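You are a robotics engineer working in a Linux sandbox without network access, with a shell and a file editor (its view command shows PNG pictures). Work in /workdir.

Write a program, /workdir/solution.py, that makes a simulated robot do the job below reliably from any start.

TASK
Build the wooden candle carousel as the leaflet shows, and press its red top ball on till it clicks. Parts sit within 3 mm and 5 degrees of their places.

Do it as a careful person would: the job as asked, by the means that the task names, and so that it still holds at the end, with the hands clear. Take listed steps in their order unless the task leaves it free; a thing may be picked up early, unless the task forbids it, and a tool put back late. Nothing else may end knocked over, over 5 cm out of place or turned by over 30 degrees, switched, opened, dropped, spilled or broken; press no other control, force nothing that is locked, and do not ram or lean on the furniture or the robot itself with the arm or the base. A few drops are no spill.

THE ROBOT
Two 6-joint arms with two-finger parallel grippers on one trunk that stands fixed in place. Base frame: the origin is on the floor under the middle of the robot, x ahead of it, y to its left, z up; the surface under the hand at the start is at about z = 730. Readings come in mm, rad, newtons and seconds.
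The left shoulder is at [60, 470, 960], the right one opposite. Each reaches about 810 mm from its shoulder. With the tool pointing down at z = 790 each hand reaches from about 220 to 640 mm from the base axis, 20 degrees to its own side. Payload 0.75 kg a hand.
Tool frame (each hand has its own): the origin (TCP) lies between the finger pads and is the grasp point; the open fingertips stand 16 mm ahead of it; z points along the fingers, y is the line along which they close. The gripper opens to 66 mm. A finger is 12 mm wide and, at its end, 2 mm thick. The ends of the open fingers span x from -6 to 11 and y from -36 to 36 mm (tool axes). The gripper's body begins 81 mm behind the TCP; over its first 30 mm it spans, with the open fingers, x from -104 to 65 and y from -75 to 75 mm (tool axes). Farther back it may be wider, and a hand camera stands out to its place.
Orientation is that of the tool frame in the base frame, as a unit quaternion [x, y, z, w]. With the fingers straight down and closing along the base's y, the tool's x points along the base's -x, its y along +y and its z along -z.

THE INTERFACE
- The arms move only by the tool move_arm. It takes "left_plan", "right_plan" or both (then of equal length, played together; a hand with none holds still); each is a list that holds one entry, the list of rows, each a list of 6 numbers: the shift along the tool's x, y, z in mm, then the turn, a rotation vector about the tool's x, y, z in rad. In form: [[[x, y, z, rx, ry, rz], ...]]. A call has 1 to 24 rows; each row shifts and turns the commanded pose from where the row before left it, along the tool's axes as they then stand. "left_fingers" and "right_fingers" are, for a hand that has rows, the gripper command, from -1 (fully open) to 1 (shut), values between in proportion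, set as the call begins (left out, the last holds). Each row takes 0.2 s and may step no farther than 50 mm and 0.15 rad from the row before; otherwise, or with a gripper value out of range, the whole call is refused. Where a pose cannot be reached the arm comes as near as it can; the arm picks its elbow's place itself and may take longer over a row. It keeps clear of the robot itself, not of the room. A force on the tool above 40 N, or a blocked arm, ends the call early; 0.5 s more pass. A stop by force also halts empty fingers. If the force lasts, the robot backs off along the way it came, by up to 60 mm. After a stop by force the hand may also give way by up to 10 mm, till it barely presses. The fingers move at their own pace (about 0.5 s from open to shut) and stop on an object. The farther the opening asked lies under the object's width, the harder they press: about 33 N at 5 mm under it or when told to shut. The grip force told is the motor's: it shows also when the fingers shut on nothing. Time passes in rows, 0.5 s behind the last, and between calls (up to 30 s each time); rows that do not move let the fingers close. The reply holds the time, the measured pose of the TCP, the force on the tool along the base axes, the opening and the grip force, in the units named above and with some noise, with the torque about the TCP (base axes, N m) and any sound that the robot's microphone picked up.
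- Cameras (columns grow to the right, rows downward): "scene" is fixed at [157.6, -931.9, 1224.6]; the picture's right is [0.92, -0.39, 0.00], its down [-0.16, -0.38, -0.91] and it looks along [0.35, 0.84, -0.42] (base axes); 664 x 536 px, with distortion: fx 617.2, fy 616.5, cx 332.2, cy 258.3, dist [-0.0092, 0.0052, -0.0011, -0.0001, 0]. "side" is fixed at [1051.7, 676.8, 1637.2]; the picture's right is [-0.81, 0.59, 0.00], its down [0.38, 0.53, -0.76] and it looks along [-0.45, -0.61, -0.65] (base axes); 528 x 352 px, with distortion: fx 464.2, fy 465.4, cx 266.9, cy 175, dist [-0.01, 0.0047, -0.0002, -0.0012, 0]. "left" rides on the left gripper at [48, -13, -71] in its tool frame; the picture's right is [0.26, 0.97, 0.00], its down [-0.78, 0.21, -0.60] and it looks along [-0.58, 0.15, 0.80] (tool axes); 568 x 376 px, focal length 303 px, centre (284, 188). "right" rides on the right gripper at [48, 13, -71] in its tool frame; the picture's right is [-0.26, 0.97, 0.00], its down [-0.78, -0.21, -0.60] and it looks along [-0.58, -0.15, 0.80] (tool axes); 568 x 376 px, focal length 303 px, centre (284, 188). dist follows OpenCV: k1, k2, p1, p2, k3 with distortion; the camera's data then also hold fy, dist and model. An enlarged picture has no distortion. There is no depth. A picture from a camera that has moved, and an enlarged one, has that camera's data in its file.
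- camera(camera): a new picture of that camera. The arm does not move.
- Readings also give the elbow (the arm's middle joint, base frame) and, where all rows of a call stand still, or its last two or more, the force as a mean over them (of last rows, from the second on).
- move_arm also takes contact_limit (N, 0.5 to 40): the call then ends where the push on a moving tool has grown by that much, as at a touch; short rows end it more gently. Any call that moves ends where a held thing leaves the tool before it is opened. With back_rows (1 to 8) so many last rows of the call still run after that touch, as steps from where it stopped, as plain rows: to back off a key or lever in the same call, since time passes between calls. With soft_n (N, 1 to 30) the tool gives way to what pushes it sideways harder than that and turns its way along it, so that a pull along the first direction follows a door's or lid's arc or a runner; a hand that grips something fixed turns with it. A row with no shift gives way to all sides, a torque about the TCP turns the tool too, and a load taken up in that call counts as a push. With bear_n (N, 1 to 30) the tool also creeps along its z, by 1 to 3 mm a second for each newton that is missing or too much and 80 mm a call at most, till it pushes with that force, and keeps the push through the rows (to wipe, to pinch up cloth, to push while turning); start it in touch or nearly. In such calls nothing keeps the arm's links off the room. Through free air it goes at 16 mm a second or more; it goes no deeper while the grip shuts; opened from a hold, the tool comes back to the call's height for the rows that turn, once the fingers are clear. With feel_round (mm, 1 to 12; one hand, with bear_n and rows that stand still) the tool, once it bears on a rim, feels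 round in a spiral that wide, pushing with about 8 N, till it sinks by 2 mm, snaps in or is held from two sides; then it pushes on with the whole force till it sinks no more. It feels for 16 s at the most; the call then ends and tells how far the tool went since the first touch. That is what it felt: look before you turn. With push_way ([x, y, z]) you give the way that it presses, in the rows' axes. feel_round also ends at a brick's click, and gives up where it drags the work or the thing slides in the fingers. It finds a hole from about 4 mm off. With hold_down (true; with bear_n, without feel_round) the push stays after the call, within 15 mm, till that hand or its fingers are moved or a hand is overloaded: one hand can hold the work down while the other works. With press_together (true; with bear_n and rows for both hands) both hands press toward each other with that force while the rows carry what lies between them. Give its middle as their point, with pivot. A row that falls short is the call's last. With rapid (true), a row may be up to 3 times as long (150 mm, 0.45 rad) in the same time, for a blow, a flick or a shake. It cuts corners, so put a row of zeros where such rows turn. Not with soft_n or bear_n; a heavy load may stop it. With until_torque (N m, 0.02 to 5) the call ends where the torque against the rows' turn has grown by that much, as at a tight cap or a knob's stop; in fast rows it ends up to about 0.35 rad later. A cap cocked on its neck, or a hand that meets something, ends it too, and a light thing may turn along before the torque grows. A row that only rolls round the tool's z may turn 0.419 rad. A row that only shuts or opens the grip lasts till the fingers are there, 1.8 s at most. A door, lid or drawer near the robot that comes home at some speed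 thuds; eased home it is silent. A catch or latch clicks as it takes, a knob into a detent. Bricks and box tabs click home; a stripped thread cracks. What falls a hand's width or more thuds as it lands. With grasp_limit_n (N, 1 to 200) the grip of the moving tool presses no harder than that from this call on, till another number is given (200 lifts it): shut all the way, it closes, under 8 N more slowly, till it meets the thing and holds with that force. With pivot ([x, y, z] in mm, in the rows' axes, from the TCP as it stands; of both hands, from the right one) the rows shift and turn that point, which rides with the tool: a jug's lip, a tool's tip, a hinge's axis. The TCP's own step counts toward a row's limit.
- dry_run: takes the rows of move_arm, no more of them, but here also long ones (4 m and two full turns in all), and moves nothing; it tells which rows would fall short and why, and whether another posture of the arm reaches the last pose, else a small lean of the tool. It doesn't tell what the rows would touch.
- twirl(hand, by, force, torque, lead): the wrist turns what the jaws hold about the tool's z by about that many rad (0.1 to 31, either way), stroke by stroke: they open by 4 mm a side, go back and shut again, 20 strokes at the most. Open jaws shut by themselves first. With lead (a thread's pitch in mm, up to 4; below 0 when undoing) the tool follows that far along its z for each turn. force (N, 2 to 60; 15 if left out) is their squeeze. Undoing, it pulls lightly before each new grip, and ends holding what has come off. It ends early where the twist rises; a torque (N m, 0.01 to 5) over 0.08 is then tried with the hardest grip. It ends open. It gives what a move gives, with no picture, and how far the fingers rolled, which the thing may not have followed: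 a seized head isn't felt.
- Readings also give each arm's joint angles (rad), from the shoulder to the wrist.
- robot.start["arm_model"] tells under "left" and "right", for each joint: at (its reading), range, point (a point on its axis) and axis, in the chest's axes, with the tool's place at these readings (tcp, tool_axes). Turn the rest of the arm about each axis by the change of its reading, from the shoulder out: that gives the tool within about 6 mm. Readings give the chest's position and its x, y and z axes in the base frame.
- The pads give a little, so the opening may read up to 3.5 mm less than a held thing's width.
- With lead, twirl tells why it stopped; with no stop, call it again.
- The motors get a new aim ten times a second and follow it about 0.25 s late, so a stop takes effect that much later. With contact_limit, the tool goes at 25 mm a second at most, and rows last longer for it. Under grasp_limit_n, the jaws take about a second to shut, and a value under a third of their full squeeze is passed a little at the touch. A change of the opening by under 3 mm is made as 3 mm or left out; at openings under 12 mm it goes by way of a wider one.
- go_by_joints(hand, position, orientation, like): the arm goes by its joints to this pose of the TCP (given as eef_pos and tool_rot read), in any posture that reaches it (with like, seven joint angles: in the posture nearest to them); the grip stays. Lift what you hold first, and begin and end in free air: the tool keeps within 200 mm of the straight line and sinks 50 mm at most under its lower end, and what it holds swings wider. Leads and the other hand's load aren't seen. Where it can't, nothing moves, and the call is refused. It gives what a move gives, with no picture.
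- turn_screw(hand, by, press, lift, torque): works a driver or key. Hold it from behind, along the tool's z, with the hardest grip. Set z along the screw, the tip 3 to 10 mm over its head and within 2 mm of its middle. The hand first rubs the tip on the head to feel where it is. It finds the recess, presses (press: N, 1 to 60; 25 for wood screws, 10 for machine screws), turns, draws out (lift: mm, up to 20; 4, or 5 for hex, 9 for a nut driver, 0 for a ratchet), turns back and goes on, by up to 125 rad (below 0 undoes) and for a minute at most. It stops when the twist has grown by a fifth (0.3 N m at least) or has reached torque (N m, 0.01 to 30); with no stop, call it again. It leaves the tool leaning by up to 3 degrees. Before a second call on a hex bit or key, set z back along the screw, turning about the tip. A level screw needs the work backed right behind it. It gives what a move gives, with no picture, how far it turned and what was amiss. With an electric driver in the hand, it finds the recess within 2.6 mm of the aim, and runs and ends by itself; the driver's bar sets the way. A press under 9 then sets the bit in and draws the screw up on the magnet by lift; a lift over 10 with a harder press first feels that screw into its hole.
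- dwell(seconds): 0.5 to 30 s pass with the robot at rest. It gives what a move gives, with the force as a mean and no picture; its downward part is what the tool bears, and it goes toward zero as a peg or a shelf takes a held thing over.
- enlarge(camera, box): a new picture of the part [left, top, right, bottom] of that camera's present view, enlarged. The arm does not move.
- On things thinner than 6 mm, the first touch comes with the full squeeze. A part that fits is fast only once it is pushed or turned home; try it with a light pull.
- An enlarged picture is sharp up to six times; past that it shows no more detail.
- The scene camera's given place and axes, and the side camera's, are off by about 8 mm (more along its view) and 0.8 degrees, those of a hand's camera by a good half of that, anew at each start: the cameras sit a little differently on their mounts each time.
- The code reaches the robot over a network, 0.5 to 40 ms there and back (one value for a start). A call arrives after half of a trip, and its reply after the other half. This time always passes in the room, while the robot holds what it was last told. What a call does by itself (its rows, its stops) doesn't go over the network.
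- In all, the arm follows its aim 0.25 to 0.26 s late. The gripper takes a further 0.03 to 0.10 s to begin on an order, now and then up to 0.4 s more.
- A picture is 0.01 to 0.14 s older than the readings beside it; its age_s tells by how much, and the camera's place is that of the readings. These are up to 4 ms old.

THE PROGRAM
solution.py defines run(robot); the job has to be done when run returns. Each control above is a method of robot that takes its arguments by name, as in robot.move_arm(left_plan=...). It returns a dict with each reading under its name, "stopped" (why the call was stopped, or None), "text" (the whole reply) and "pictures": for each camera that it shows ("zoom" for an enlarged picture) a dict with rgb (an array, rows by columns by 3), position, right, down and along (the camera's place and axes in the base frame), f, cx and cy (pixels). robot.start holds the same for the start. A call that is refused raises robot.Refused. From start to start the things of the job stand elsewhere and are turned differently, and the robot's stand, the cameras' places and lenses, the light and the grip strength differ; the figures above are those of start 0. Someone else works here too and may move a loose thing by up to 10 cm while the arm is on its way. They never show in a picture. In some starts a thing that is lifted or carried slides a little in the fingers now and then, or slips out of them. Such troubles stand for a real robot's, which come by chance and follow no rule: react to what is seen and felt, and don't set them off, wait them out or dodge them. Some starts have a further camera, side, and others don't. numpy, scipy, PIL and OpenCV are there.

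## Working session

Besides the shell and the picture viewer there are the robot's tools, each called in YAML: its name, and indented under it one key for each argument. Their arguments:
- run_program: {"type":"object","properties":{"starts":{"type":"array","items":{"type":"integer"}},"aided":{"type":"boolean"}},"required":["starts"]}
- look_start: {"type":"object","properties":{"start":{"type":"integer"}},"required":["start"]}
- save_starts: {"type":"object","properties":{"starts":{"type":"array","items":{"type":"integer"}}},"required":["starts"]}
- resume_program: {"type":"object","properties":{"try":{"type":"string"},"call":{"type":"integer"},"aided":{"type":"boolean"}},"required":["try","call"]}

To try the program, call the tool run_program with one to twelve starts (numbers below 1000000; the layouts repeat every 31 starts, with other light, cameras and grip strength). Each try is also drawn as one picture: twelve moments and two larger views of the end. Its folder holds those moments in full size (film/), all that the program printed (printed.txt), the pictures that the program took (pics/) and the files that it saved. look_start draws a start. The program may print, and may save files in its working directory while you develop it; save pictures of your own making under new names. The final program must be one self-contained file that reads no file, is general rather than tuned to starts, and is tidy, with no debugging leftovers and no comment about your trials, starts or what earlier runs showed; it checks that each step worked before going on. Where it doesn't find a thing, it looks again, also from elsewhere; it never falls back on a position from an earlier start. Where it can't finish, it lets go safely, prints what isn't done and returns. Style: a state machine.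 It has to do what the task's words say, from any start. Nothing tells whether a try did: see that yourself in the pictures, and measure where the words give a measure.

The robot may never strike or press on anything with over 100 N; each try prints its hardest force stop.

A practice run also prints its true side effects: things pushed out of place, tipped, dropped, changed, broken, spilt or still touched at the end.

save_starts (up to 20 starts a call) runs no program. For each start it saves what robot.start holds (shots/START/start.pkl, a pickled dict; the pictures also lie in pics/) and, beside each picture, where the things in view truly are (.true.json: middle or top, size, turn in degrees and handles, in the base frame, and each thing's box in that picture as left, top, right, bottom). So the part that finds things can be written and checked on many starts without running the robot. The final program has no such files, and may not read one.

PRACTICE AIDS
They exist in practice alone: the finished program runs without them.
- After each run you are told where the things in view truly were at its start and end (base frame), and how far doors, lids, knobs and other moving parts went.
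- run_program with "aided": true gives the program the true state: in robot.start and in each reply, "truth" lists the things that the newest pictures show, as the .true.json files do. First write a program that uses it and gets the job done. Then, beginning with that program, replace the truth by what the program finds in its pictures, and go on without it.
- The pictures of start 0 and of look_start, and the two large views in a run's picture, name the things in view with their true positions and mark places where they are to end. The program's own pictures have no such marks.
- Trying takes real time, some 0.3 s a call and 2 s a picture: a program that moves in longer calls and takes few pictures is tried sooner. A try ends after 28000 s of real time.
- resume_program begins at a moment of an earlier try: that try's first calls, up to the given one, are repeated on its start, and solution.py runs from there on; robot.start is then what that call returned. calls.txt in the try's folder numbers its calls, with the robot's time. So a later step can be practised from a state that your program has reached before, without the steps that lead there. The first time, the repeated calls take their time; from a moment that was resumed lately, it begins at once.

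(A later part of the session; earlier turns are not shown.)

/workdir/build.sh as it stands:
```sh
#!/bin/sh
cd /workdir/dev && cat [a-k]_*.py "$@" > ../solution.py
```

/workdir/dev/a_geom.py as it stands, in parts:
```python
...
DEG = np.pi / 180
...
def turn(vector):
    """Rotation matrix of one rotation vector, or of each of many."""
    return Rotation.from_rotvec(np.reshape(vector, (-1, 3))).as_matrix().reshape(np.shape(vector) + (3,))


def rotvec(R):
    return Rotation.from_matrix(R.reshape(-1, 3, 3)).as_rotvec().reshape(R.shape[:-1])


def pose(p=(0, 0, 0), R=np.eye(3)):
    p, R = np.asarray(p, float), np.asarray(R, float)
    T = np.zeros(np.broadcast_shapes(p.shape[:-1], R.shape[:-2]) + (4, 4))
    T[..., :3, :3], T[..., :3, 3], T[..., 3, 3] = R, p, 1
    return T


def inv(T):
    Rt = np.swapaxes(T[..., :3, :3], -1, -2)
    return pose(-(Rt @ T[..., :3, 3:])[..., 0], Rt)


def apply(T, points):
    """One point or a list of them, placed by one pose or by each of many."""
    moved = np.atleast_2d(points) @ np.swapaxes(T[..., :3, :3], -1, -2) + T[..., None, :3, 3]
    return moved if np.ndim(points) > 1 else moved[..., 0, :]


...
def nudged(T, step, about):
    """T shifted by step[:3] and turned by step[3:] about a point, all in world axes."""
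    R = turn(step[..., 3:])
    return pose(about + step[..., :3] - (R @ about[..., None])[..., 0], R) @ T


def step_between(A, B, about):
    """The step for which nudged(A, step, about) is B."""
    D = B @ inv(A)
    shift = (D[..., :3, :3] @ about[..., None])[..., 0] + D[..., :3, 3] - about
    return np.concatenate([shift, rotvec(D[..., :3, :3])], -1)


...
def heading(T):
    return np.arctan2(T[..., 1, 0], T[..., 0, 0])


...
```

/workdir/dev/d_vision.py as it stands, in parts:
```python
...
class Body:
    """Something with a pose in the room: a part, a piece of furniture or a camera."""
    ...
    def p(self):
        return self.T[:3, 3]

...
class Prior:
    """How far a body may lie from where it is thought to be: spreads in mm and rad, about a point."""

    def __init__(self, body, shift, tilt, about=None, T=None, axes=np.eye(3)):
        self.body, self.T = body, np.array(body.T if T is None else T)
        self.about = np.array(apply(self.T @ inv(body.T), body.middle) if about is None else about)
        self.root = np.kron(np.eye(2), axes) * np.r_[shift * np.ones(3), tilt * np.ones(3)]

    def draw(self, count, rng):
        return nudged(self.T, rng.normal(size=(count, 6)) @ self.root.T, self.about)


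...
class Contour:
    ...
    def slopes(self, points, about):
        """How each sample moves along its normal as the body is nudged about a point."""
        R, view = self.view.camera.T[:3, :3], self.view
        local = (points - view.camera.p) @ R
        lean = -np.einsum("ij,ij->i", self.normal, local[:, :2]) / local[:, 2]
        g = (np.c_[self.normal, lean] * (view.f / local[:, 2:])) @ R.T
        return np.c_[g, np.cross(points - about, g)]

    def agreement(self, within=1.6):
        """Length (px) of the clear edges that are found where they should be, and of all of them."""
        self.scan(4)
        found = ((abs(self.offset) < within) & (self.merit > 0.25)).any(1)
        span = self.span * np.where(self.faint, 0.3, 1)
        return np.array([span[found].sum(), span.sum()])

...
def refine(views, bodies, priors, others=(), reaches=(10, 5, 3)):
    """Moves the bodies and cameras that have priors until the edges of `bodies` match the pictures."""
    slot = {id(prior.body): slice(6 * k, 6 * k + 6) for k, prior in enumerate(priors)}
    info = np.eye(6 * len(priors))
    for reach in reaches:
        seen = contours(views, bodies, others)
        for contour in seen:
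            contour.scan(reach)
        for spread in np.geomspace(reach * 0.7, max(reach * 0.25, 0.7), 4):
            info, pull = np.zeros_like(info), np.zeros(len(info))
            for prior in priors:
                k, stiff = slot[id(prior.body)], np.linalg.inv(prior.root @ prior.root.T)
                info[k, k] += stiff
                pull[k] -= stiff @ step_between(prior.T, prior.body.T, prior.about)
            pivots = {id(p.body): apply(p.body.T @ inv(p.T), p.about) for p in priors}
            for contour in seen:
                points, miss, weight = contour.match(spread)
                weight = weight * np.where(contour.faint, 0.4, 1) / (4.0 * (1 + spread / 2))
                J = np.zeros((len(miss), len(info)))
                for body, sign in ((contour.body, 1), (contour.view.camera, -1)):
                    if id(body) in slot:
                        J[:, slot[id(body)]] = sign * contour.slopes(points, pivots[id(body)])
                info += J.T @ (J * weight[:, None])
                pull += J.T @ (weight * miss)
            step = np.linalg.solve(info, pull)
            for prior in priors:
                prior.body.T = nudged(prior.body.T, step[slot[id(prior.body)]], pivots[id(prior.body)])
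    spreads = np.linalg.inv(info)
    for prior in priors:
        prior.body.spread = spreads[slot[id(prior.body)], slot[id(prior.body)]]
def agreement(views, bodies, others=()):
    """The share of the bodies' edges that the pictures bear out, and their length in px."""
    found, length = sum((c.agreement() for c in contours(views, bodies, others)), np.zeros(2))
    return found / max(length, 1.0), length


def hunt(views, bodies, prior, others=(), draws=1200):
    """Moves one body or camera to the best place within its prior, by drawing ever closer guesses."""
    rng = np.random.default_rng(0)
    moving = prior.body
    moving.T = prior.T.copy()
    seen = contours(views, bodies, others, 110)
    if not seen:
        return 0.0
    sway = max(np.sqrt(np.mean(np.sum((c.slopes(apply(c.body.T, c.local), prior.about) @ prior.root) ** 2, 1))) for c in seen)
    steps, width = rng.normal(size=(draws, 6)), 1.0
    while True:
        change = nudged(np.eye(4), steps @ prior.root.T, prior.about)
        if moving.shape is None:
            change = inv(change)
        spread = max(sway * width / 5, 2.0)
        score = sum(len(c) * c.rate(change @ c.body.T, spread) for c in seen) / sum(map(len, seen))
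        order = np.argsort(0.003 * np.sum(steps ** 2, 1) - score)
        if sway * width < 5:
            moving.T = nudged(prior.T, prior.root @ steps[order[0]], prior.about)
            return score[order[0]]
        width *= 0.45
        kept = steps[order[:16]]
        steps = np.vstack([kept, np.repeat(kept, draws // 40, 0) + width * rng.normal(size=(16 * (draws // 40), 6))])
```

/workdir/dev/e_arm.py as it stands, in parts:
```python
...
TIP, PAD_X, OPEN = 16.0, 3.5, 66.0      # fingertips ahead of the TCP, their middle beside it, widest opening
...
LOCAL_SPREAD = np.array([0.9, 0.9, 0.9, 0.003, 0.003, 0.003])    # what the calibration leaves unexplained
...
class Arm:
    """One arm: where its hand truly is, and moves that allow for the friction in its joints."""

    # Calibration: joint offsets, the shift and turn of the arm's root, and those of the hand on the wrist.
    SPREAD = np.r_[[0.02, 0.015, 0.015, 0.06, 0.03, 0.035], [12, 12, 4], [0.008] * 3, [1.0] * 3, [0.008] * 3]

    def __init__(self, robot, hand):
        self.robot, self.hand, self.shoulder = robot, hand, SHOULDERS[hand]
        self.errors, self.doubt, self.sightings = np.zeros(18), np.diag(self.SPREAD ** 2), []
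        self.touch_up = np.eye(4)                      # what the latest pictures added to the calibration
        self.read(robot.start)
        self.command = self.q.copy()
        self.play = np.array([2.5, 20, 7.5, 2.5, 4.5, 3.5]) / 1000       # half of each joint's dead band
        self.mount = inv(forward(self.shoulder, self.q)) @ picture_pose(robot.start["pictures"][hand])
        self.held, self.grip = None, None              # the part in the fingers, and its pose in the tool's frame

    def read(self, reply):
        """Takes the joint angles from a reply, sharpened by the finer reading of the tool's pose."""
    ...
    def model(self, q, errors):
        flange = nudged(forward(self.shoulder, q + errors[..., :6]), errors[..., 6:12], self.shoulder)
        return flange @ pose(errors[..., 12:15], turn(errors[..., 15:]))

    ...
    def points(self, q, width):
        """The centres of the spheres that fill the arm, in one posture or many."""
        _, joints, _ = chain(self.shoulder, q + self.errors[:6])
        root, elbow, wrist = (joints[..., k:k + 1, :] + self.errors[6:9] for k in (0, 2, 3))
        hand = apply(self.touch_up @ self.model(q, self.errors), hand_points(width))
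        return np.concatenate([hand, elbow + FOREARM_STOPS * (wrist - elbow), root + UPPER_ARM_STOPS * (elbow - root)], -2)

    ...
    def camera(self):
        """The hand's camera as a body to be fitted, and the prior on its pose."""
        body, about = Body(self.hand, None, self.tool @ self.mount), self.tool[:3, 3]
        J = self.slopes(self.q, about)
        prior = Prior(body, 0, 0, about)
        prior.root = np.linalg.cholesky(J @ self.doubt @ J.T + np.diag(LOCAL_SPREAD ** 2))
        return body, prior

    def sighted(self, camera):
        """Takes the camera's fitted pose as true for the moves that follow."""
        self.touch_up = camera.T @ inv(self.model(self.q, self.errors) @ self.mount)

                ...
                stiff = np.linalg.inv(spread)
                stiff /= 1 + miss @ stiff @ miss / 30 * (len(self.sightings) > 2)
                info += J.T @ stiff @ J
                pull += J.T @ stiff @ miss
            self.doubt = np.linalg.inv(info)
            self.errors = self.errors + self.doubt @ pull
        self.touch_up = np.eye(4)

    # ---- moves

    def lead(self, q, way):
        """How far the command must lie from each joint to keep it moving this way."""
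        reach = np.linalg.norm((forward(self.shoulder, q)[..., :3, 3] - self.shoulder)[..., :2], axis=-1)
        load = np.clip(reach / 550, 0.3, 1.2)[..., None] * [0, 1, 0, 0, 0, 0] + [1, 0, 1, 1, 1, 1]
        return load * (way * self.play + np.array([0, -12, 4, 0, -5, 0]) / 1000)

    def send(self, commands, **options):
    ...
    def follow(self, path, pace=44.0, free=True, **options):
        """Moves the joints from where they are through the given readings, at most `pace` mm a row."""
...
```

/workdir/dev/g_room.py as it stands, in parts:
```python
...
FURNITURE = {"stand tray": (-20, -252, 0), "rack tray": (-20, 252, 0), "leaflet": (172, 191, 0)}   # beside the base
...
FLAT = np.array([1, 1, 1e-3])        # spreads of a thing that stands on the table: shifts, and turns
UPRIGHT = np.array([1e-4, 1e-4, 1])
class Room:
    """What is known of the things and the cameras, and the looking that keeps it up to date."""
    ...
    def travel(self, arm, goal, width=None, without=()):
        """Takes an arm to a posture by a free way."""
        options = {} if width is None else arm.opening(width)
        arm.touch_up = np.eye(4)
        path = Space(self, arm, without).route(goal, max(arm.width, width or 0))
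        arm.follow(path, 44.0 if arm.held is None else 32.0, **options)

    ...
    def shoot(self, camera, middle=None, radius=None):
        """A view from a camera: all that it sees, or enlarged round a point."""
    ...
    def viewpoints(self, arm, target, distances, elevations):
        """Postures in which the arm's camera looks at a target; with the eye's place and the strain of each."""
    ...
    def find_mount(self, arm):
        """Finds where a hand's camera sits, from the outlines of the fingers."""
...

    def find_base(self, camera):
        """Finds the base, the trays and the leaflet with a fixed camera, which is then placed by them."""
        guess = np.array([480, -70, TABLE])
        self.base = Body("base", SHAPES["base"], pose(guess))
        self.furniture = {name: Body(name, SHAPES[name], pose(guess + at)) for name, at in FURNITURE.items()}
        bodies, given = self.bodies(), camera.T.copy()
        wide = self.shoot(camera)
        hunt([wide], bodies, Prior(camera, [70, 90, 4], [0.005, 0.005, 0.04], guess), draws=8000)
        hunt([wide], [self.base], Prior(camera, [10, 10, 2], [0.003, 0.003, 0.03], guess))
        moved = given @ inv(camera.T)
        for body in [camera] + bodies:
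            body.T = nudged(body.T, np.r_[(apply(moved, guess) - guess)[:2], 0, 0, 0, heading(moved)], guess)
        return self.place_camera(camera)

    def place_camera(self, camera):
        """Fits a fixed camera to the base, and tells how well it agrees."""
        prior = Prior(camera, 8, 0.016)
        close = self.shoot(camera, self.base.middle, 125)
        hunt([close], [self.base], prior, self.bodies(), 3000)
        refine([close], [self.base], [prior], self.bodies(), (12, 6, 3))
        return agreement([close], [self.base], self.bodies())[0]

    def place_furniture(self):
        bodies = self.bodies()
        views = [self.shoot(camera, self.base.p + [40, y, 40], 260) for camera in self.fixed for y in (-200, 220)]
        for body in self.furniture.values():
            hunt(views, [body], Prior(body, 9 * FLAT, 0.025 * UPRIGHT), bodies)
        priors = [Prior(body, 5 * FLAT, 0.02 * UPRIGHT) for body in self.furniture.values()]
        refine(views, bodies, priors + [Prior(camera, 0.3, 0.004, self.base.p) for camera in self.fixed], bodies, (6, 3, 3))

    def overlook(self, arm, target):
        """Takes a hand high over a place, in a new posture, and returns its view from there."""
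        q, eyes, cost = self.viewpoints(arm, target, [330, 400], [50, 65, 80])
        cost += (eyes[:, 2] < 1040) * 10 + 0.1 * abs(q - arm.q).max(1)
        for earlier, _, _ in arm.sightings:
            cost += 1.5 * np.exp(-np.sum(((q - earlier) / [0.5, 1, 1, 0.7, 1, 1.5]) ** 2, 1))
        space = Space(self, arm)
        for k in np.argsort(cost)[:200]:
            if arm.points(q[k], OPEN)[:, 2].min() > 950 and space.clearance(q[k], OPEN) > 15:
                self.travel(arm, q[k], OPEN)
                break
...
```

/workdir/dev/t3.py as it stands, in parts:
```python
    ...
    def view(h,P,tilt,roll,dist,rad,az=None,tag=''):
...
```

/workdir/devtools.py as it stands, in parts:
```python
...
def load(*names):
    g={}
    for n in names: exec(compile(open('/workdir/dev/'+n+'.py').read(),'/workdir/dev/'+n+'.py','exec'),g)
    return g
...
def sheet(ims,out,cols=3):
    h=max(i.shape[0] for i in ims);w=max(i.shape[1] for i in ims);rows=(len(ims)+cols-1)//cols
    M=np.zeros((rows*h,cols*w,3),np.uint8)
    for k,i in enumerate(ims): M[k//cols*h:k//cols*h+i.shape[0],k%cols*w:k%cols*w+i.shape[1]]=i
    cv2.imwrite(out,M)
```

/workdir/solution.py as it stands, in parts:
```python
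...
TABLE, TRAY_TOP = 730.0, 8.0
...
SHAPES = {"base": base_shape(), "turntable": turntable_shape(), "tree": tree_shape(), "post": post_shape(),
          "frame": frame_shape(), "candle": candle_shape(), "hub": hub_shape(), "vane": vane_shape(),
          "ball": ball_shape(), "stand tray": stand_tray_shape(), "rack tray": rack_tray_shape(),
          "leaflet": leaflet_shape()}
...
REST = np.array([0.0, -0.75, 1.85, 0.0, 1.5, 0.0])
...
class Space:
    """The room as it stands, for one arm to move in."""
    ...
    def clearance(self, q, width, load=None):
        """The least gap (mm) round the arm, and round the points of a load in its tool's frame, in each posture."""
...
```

View /workdir/tmp/m.png

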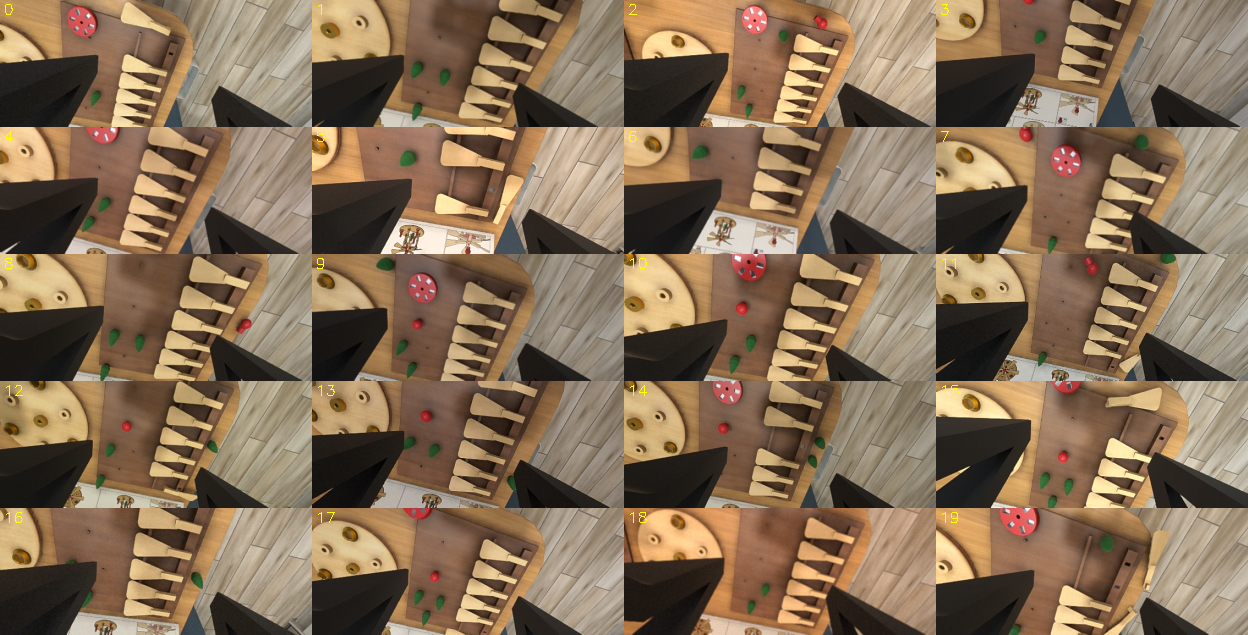

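```bash
cd /workdir && python3 - <<'E'
import re
def sub(f,a,b):
    s=open(f).read(); assert s.count(a)==1,(f,a,s.count(a)); open(f,'w').write(s.replace(a,b))
f='dev/d_vision.py'
sub(f,'''    """How far a body may lie from where it is thought to be: spreads in mm and rad, about a point."""

    def __init__(self, body, shift, tilt, about=None, T=None, axes=np.eye(3)):
        self.body, self.T = body, np.array(body.T if T is None else T)
        self.about = np.array(apply(self.T @ inv(body.T), body.middle) if about is None else about)
        self.root = np.kron(np.eye(2), axes) * np.r_[shift * np.ones(3), tilt * np.ones(3)]

    def draw(self, count, rng):
        return nudged(self.T, rng.normal(size=(count, 6)) @ self.root.T, self.about)
''','''    """How far a body, and what rides on it, may lie from where it is now: spreads in mm and rad, about a point."""

    def __init__(self, body, shift, tilt, about=None, axes=np.eye(3), riders=()):
        self.body, self.T, self.group = body, body.T.copy(), [body, *riders]
        self.about = np.array(body.middle if about is None else about)
        self.root = np.kron(np.eye(2), axes) * np.r_[shift * np.ones(3), tilt * np.ones(3)]

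    def put(self, T):
        change = T @ inv(self.body.T)
        for body in self.group:
            body.T = tidy(change @ body.T)
''')
sub(f,'''    slot = {id(prior.body): slice(6 * k, 6 * k + 6) for k, prior in enumerate(priors)}''',
'''    slot = {body: slice(6 * k, 6 * k + 6) for k, prior in enumerate(priors) for body in prior.group}''')
s=open(f).read()
s=s.replace('slot[id(prior.body)]','slot[prior.body]').replace('slot[id(body)]','slot[body]').replace('if id(body) in slot','if body in slot').replace('pivots[id(body)]','pivots[body]')
s=s.replace('pivots = {id(p.body): apply(p.body.T @ inv(p.T), p.about) for p in priors}','pivots = {body: apply(p.body.T @ inv(p.T), p.about) for p in priors for body in p.group}')
s=s.replace('prior.body.T = nudged(prior.body.T, step[slot[prior.body]], pivots[id(prior.body)])','prior.put(nudged(prior.body.T, step[slot[prior.body]], pivots[prior.body]))')
s=s.replace('''    moving = prior.body
    moving.T = prior.T.copy()
''','''    prior.put(prior.T)
''').replace('if moving.shape is None','if prior.body.shape is None').replace('moving.T = nudged(prior.T, prior.root @ steps[order[0]], prior.about)','prior.put(nudged(prior.T, prior.root @ steps[order[0]], prior.about))')
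open(f,'w').write(s)
sub('dev/a_geom.py','''def inv(T):''','''def tidy(T):
    """The same pose, rid of rounding errors."""
    return pose(T[:3, 3], turn(rotvec(T[:3, :3])))


def inv(T):''')
f='dev/e_arm.py'
s=open(f).read()
a=s.index('    def sighted(self, camera):'); b=s.index('    # ---- moves')
s=s[:a]+'''    def sighted(self, prior):
        """Takes the camera's fitted pose as true for the moves that follow, and betters the calibration by it."""
        camera, before = prior.body, self.errors
        J = self.slopes(self.q, prior.about)
        expected = J @ self.doubt @ J.T + np.diag(LOCAL_SPREAD ** 2)
        gain = self.doubt @ J.T @ np.linalg.inv(expected)
        for _ in range(3):
            miss = step_between(self.model(self.q, self.errors) @ self.mount, camera.T, prior.about)
            self.errors = before + gain @ (miss + J @ (self.errors - before))
        self.doubt = self.doubt - gain @ (expected - camera.spread) @ gain.T + np.diag((0.015 * self.SPREAD) ** 2)
        self.touch_up = camera.T @ inv(self.model(self.q, self.errors) @ self.mount)

'''+s[b:]
s=s.replace('self.errors, self.doubt, self.sightings = np.zeros(18), np.diag(self.SPREAD ** 2), []','self.errors, self.doubt = np.zeros(18), np.diag(self.SPREAD ** 2)\n        self.outlooks = []                             # postures from which it has looked over the table')
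s=s.replace('[12, 12, 4], [0.008]','[15, 15, 4], [0.008]')
s=s.replace('''        """The hand's camera as a body to be fitted, and the prior on its pose."""''','''        """The prior on the pose of the hand's camera."""''').replace('        return body, prior\n','        return prior\n')
open(f,'w').write(s)

f='dev/g_room.py'
s=open(f).read()
a=s.index('    def find_base(self'); 
s=s[:a]+'''    def find_base(self, camera):
        """Finds the base, the trays and the leaflet with a fixed camera, and tells how well they agree."""
        guess = np.array([480, -70, TABLE])
        self.base = Body("base", SHAPES["base"], pose(guess))
        self.furniture = {name: Body(name, SHAPES[name], pose(guess + at)) for name, at in FURNITURE.items()}
        bodies, given = self.bodies(), camera.T.copy()
        wide = self.shoot(camera)
        hunt([wide], bodies, Prior(camera, [70, 90, 4], [0.005, 0.005, 0.04], guess), draws=8000)
        hunt([wide], [self.base], Prior(camera, [10, 10, 2], [0.003, 0.003, 0.03], guess))
        fit = self.place_camera(camera)
        step, about = step_between(camera.T, given, camera.p) * [1, 1, 0, 0, 0, 1], camera.p
        for body in [camera] + bodies:
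            body.T = nudged(body.T, step, about)
        return fit

    def place_camera(self, camera):
        """Fits a fixed camera to the base, and tells how well it agrees."""
        close, bodies = self.shoot(camera, self.base.middle, 125), self.bodies()
        for shift, tilt in (([12, 12, 45], 0.016), ([2, 2, 25], 0.016)):
            prior = Prior(camera, shift, tilt, self.base.p, camera.T[:3, :3])
            hunt([close], [self.base], prior, bodies, 4000)
            refine([close], [self.base], [prior], bodies, (10, 5, 3))
        return agreement([close], [self.base], bodies)[0]

    def fixed_survey(self):
        """Views of the whole table from the fixed cameras."""
        return [self.shoot(camera, apply(self.base.T, [20, y, 40]), 210) for camera in self.fixed for y in (-260, 0, 260)]

    def place_furniture(self, views):
        bodies = self.bodies()
        for body in self.furniture.values():
            hunt(views, [body], Prior(body, 9 * FLAT, 0.025 * UPRIGHT), bodies)
        self.adjust(views)

    def adjust(self, views):
        """Fits the cameras of the views, the furniture and the loose parts together."""
        bodies = self.bodies()
        priors = [Prior(camera, 3, 0.006, self.base.p) for camera in dict.fromkeys(view.camera for view in views)]
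        priors += [Prior(body, 4 * FLAT, 0.015 * UPRIGHT) for body in self.furniture.values()]
        refine(views, bodies, priors + [Prior(part, 1.5, 0.03) for part in self.parts], bodies, (6, 3, 3))

    def overlook(self, arm, target):
        """Takes a hand high over a place, in a new posture, and returns its views from there."""
        q, eyes, cost = self.viewpoints(arm, target, [300, 380], [50, 65, 80])
        cost += (eyes[:, 2] < 1020) * 10 + 0.1 * abs(q - arm.q).max(1)
        for earlier in arm.outlooks:
            cost += 1.5 * np.exp(-np.sum(((q - earlier) / [0.5, 1, 1, 0.7, 1, 1.5]) ** 2, 1))
        space = Space(self, arm)
        for k in np.argsort(cost)[:200]:
            if arm.points(q[k], OPEN)[:, 2].min() > 945 and space.clearance(q[k], OPEN) > 15:
                self.travel(arm, q[k], OPEN)
                break
        arm.outlooks.append(arm.q)
        prior, bodies = arm.camera(), self.bodies()
        views = [self.shoot(prior.body), self.shoot(prior.body, target, 140)]
        hunt(views[:1], bodies, prior, bodies, 4000)
        refine(views, bodies, [prior], bodies, (8, 5, 3, 3))
        self.fit = agreement(views[:1], bodies, bodies)[0]
        if self.fit < 0.4:
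            return []
        arm.sighted(prior)
        return views
'''
open(f,'w').write(s)
E
cat > dev/t9.py <<'E'


def run(robot):
    import pickle,time
    np.set_printoptions(suppress=True,linewidth=200,precision=2)
    out=open('log.txt','w');P=lambda *a:print(*a,file=out,flush=True)
    room=Room(robot)
    for arm in room.arms:
        P(arm.hand,'mount %.2f'%room.find_mount(arm))
    for arm in room.arms: arm.follow(np.linspace(arm.q,REST,10))
    t=time.time();P('base %.2f'%room.find_base(room.fixed[0]),room.base.p,round(heading(room.base.T)/DEG,2),[c.name for c in room.fixed],'%.1fs'%(time.time()-t))
    for c in room.fixed[1:]: P('side %.2f'%room.place_camera(c))
    views=room.fixed_survey()
    room.place_furniture(views);P([(b.name,apply(inv(room.base.T),b.p).round(1).tolist(),round(float(heading(inv(room.base.T)@b.T)/DEG),1)) for b in room.furniture.values()])
    for arm,s in zip(room.arms,(1,-1)):
        for at in ([-20,180,0],[90,300,0],[-110,300,0],[60,60,0]):
            t=time.time();e0=arm.errors.copy()
            v=room.overlook(arm,apply(room.base.T,np.array(at)*[1,s,1]));views+=v
            pred=arm.model(arm.q,e0);T=arm.tool
            P(arm.hand,'fit %.2f'%room.fit,'miss',step_between(pred,T,T[:3,3])*[1,1,1,1e3,1e3,1e3],'%.1fs'%(time.time()-t))
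        P(arm.errors*np.r_[[1e3]*6,1,1,1,[1e3]*3,1,1,1,[1e3]*3])
        room.travel(arm,REST,OPEN)
    room.adjust(views);P([(b.name,apply(inv(room.base.T),b.p).round(1).tolist(),round(float(heading(inv(room.base.T)@b.T)/DEG),1)) for b in room.furniture.values()])
    cams=list(dict.fromkeys(v.camera for v in views))
    pickle.dump(dict(views=[(cams.index(v.camera),v.rgb.round().astype(np.uint8),v.f,v.centre,v.screen.astype(np.float16)) for v in views],cams=[(c.name,c.T) for c in cams],bodies=[(b.name,b.T) for b in room.bodies()],
        arms=[(a.errors,a.doubt,a.mount,a.q) for a in room.arms]),open('log.pkl','wb'))
E
./build.sh t9.py && python3 -c "
import ast;ast.parse(open('solution.py').read())"; df -h /workdir | tail -1; du -sh runs
```

```text
/dev/vda        252G  2.2G   79G   3% /
717M	runs
```

run_program:
  starts: [11,3]

```text
start 11: the program ran to its end; ended at 64 s after 50 calls; force stops 0; side effects: none; picture: runs/012_start11/film.png
truly, at the start (base frame, mm): carousel base middle [485.0, 0.0, 744.0], turned -90.0 degrees; carousel turntable middle [675.0, -281.0, 821.0], turned 93.0 degrees; little fir tree middle [304.0, 356.0, 759.0], turned -128.0 degrees; turned post middle [420.0, -172.0, 811.0], turned -90.0 degrees; small red candle middle [355.0, -172.0, 773.0], turned -90.0 degrees; little fir tree middle [304.0, 195.0, 759.0], turned 170.0 degrees; turned post middle [420.0, -252.0, 811.0], turned -90.0 degrees; small red candle middle [355.0, -252.0, 773.0], turned -90.0 degrees; little fir tree middle [614.0, 155.0, 767.0], turned -176.0 degrees; turned post middle [420.0, -332.0, 811.0], turned -90.0 degrees; small red candle middle [355.0, -332.0, 773.0], turned -90.0 degrees; three-armed top frame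 middle [542.0, -200.0, 751.0], turned -90.0 degrees; vane hub middle [325.0, 134.0, 747.0], turned -12.0 degrees; wooden vane middle [360.0, 309.0, 756.0], turned -91.0 degrees; wooden vane middle [406.0, 308.0, 756.0], turned -91.0 degrees; wooden vane middle [452.0, 308.0, 756.0], turned -91.0 degrees
truly, at the end (base frame, mm): carousel base middle [485.0, 0.0, 744.0], turned -90.0 degrees; carousel turntable middle [675.0, -281.0, 821.0], turned 93.0 degrees; little fir tree middle [304.0, 356.0, 759.0], turned -128.0 degrees; turned post middle [420.0, -172.0, 811.0], turned -90.0 degrees; small red candle middle [355.0, -172.0, 773.0], turned -90.0 degrees; little fir tree middle [304.0, 195.0, 759.0], turned 170.0 degrees; turned post middle [420.0, -252.0, 811.0], turned -90.0 degrees; small red candle middle [355.0, -252.0, 773.0], turned -90.0 degrees; little fir tree middle [614.0, 155.0, 767.0], turned -176.0 degrees; turned post middle [420.0, -332.0, 811.0], turned -90.0 degrees; small red candle middle [355.0, -332.0, 773.0], turned -90.0 degrees; three-armed top frame middle [542.0, -200.0, 751.0], turned -90.0 degrees; vane hub middle [325.0, 134.0, 747.0], turned -12.0 degrees; wooden vane middle [360.0, 309.0, 756.0], turned -91.0 degrees; wooden vane middle [406.0, 308.0, 756.0], turned -91.0 degrees; wooden vane middle [452.0, 308.0, 756.0], turned -91.0 degrees

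start 3: the program ran to its end; ended at 58 s after 47 calls; force stops 0; side effects: none; picture: runs/012_start3/film.png
truly, at the start (base frame, mm): carousel base middle [485.0, 0.0, 744.0], turned -90.0 degrees; carousel turntable middle [555.0, -327.0, 829.0], turned -90.0 degrees; little fir tree middle [510.0, 207.0, 767.0], turned -90.0 degrees; turned post middle [420.0, -172.0, 811.0], turned -90.0 degrees; small red candle middle [355.0, -172.0, 773.0], turned -90.0 degrees; little fir tree middle [304.0, 161.0, 759.0], turned -178.0 degrees; turned post middle [420.0, -252.0, 811.0], turned -90.0 degrees; small red candle middle [355.0, -252.0, 773.0], turned -90.0 degrees; little fir tree middle [641.0, 178.0, 750.0], turned 151.0 degrees; turned post middle [420.0, -332.0, 811.0], turned -90.0 degrees; small red candle middle [355.0, -332.0, 773.0], turned -90.0 degrees; three-armed top frame middle [542.0, -200.0, 751.0], turned -90.0 degrees; vane hub middle [370.0, 180.0, 747.0], turned -90.0 degrees; wooden vane middle [350.0, 310.0, 756.0], turned -90.0 degrees; wooden vane middle [396.0, 310.0, 756.0], turned -90.0 degrees; wooden vane middle [442.0, 310.0, 756.0], turned -90.0 degrees
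truly, at the end (base frame, mm): carousel base middle [485.0, 0.0, 744.0], turned -90.0 degrees; carousel turntable middle [555.0, -327.0, 829.0], turned -90.0 degrees; little fir tree middle [510.0, 207.0, 767.0], turned -90.0 degrees; turned post middle [420.0, -172.0, 811.0], turned -90.0 degrees; small red candle middle [355.0, -172.0, 773.0], turned -90.0 degrees; little fir tree middle [304.0, 161.0, 759.0], turned -178.0 degrees; turned post middle [420.0, -252.0, 811.0], turned -90.0 degrees; small red candle middle [355.0, -252.0, 773.0], turned -90.0 degrees; little fir tree middle [641.0, 178.0, 750.0], turned 151.0 degrees; turned post middle [420.0, -332.0, 811.0], turned -90.0 degrees; small red candle middle [355.0, -332.0, 773.0], turned -90.0 degrees; three-armed top frame middle [542.0, -200.0, 751.0], turned -90.0 degrees; vane hub middle [370.0, 180.0, 747.0], turned -90.0 degrees; wooden vane middle [350.0, 310.0, 756.0], turned -90.0 degrees; wooden vane middle [396.0, 310.0, 756.0], turned -90.0 degrees; wooden vane middle [442.0, 310.0, 756.0], turned -90.0 degrees
```

```bash
cd /workdir && cat runs/012_start11/log.txt runs/012_start3/log.txt; cat >> devtools.py <<'E'
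ALL=sorted(os.path.basename(f)[:-3] for f in glob.glob('/workdir/dev/[a-k]_*.py'))
def room_from(g,start,path=None):
    """Room rebuilt from a survey pickle, with its views."""
    path=path or sorted(glob.glob(f'/workdir/runs/*_start{start}/log.pkl'))[-1]
    d=pickle.load(open(path,'rb'))
    class R: pass
    r=R();r.start=pickle.load(open(f'/workdir/shots/{start}/start.pkl','rb'))
    room=g['Room'](r);B=g['Body']
    cams=[B(n,None,T) for n,T in d['cams']];room.fixed=[c for c in cams if c.name not in g['HANDS']]
    bodies=[B(n,g['SHAPES'][n],T) for n,T in d['bodies']]
    room.base=bodies[0];room.furniture={b.name:b for b in bodies[1:4]}
    for a,(e,db,m,q) in zip(room.arms,d['arms']): a.errors,a.doubt,a.mount,a.q=e,db,m,q;a.command=q.copy()
    views=[]
    for c,rgb,f,centre,screen in d['views']:
        v=g['View'](dict(rgb=rgb,f=f,cx=centre[0]+.5,cy=centre[1]+.5),cams[c]);v.rgb=rgb.astype(np.float32);v.screen=screen.astype(np.float32);views.append(v)
    return room,views
E
cat > tmp/s1.py <<'E'
from devtools import *
g=load(*ALL);room,views=room_from(g,int(sys.argv[1]))
sheet([cv2.resize(draw(g,v,room.bodies()),(378,250),interpolation=cv2.INTER_AREA) for v in views[:14]+views[14::2]],'tmp/m.png',4)
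E
./py tmp/s1.py 11
```

```text
left mount 0.93
right mount 0.95
base 0.68 [470.61  -2.93 730.  ] -0.86 ['scene', 'side'] 4.7s
side 0.62
[('stand tray', [-19.9, -251.8, -0.0], 0.0), ('rack tray', [-11.2, 249.5, -0.0], -0.6), ('leaflet', [161.7, 189.3, 0.0], 1.6)]
left fit 0.55 miss [-11.15  -1.46  -2.04 -20.49   8.44  28.53] 3.9s
left fit 0.74 miss [-1.44 -3.64  1.08 10.92 10.26 -0.25] 3.4s
left fit 0.53 miss [ -1.6    0.16  -1.46   4.05   3.93 -10.51] 4.6s
left fit 0.74 miss [ 0.42 -0.33  0.95 -1.71 -2.03 -1.18] 3.6s
[ -7.01  -1.52  11.78 -11.96  -9.48 -29.22  -8.81   1.22   0.34  -2.6   -1.36  -1.12   0.18   0.3    0.08  -4.2   -2.18  -1.53]
right fit 0.64 miss [ -15.45   -4.72   -3.89 -100.71  -34.93   85.81] 3.6s
right fit 0.82 miss [ -1.46  -4.32   0.72   8.41 -10.92  -1.19] 3.4s
right fit 0.74 miss [ 0.59 -0.07  0.71  3.87 -5.98  6.35] 5.2s
right fit 0.69 miss [ 0.41  2.69 -1.54  2.54  8.35 -0.53] 3.5s
[  7.33   6.68   2.02 -90.16  14.39 -44.42 -17.75   8.56   1.04  -1.81  -2.65   1.23   0.24  -0.36  -0.06   1.61   2.59  -2.31]
[('stand tray', [-19.7, -252.0, -0.0], 0.0), ('rack tray', [-11.5, 249.5, -0.0], -0.5), ('leaflet', [163.6, 188.8, 0.0], 1.4)]
left mount 0.94
right mount 0.96
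base 0.53 [495.    -0.31 730.  ] -0.35 ['scene', 'side'] 5.2s
side 0.56
[('stand tray', [-20.2, -252.1, 0.0], -0.1), ('rack tray', [-19.6, 251.8, 0.0], 0.0), ('leaflet', [166.2, 174.3, -0.0], 0.1)]
left fit 0.55 miss [ 15.03  -1.08  -1.61  30.84 -33.51   7.49] 4.5s
left fit 0.74 miss [ 0.42 -6.87 -2.46 31.16 26.43  0.32] 3.5s
left fit 0.61 miss [ -0.42  -2.61   1.04 -10.08  13.68  -3.85] 3.6s
left fit 0.67 miss [-0.9   0.65 -0.57  4.43 -9.68  3.17] 4.0s
[-19.28  -7.49  -2.    68.71 -21.26 -49.6    9.3   -4.39  -1.21  -0.16  11.55  -3.12   0.29   0.14   0.36  -1.18   1.37  -2.53]
right fit 0.63 miss [ 6.4  -0.28  0.68 -5.11 28.61  3.15] 3.4s
right fit 0.67 miss [ 1.05 -1.31 -0.52  8.16 -5.04  2.32] 3.4s
right fit 0.70 miss [ 1.8  -0.   -0.77  0.77 -1.51 -1.02] 2.6s
right fit 0.70 miss [ 0.91  2.01  0.08 -1.66 -3.68  3.02] 4.1s
[ -7.18   7.04  -8.34  11.69  26.44 -13.51   9.66   1.2    0.51  -0.15  -1.02  -1.16   0.04   0.4    0.17  -3.42   4.67  -0.69]
[('stand tray', [-20.4, -252.4, 0.0], -0.1), ('rack tray', [-19.7, 252.0, 0.0], -0.0), ('leaflet', [168.4, 175.6, -0.0], 0.2)]
```

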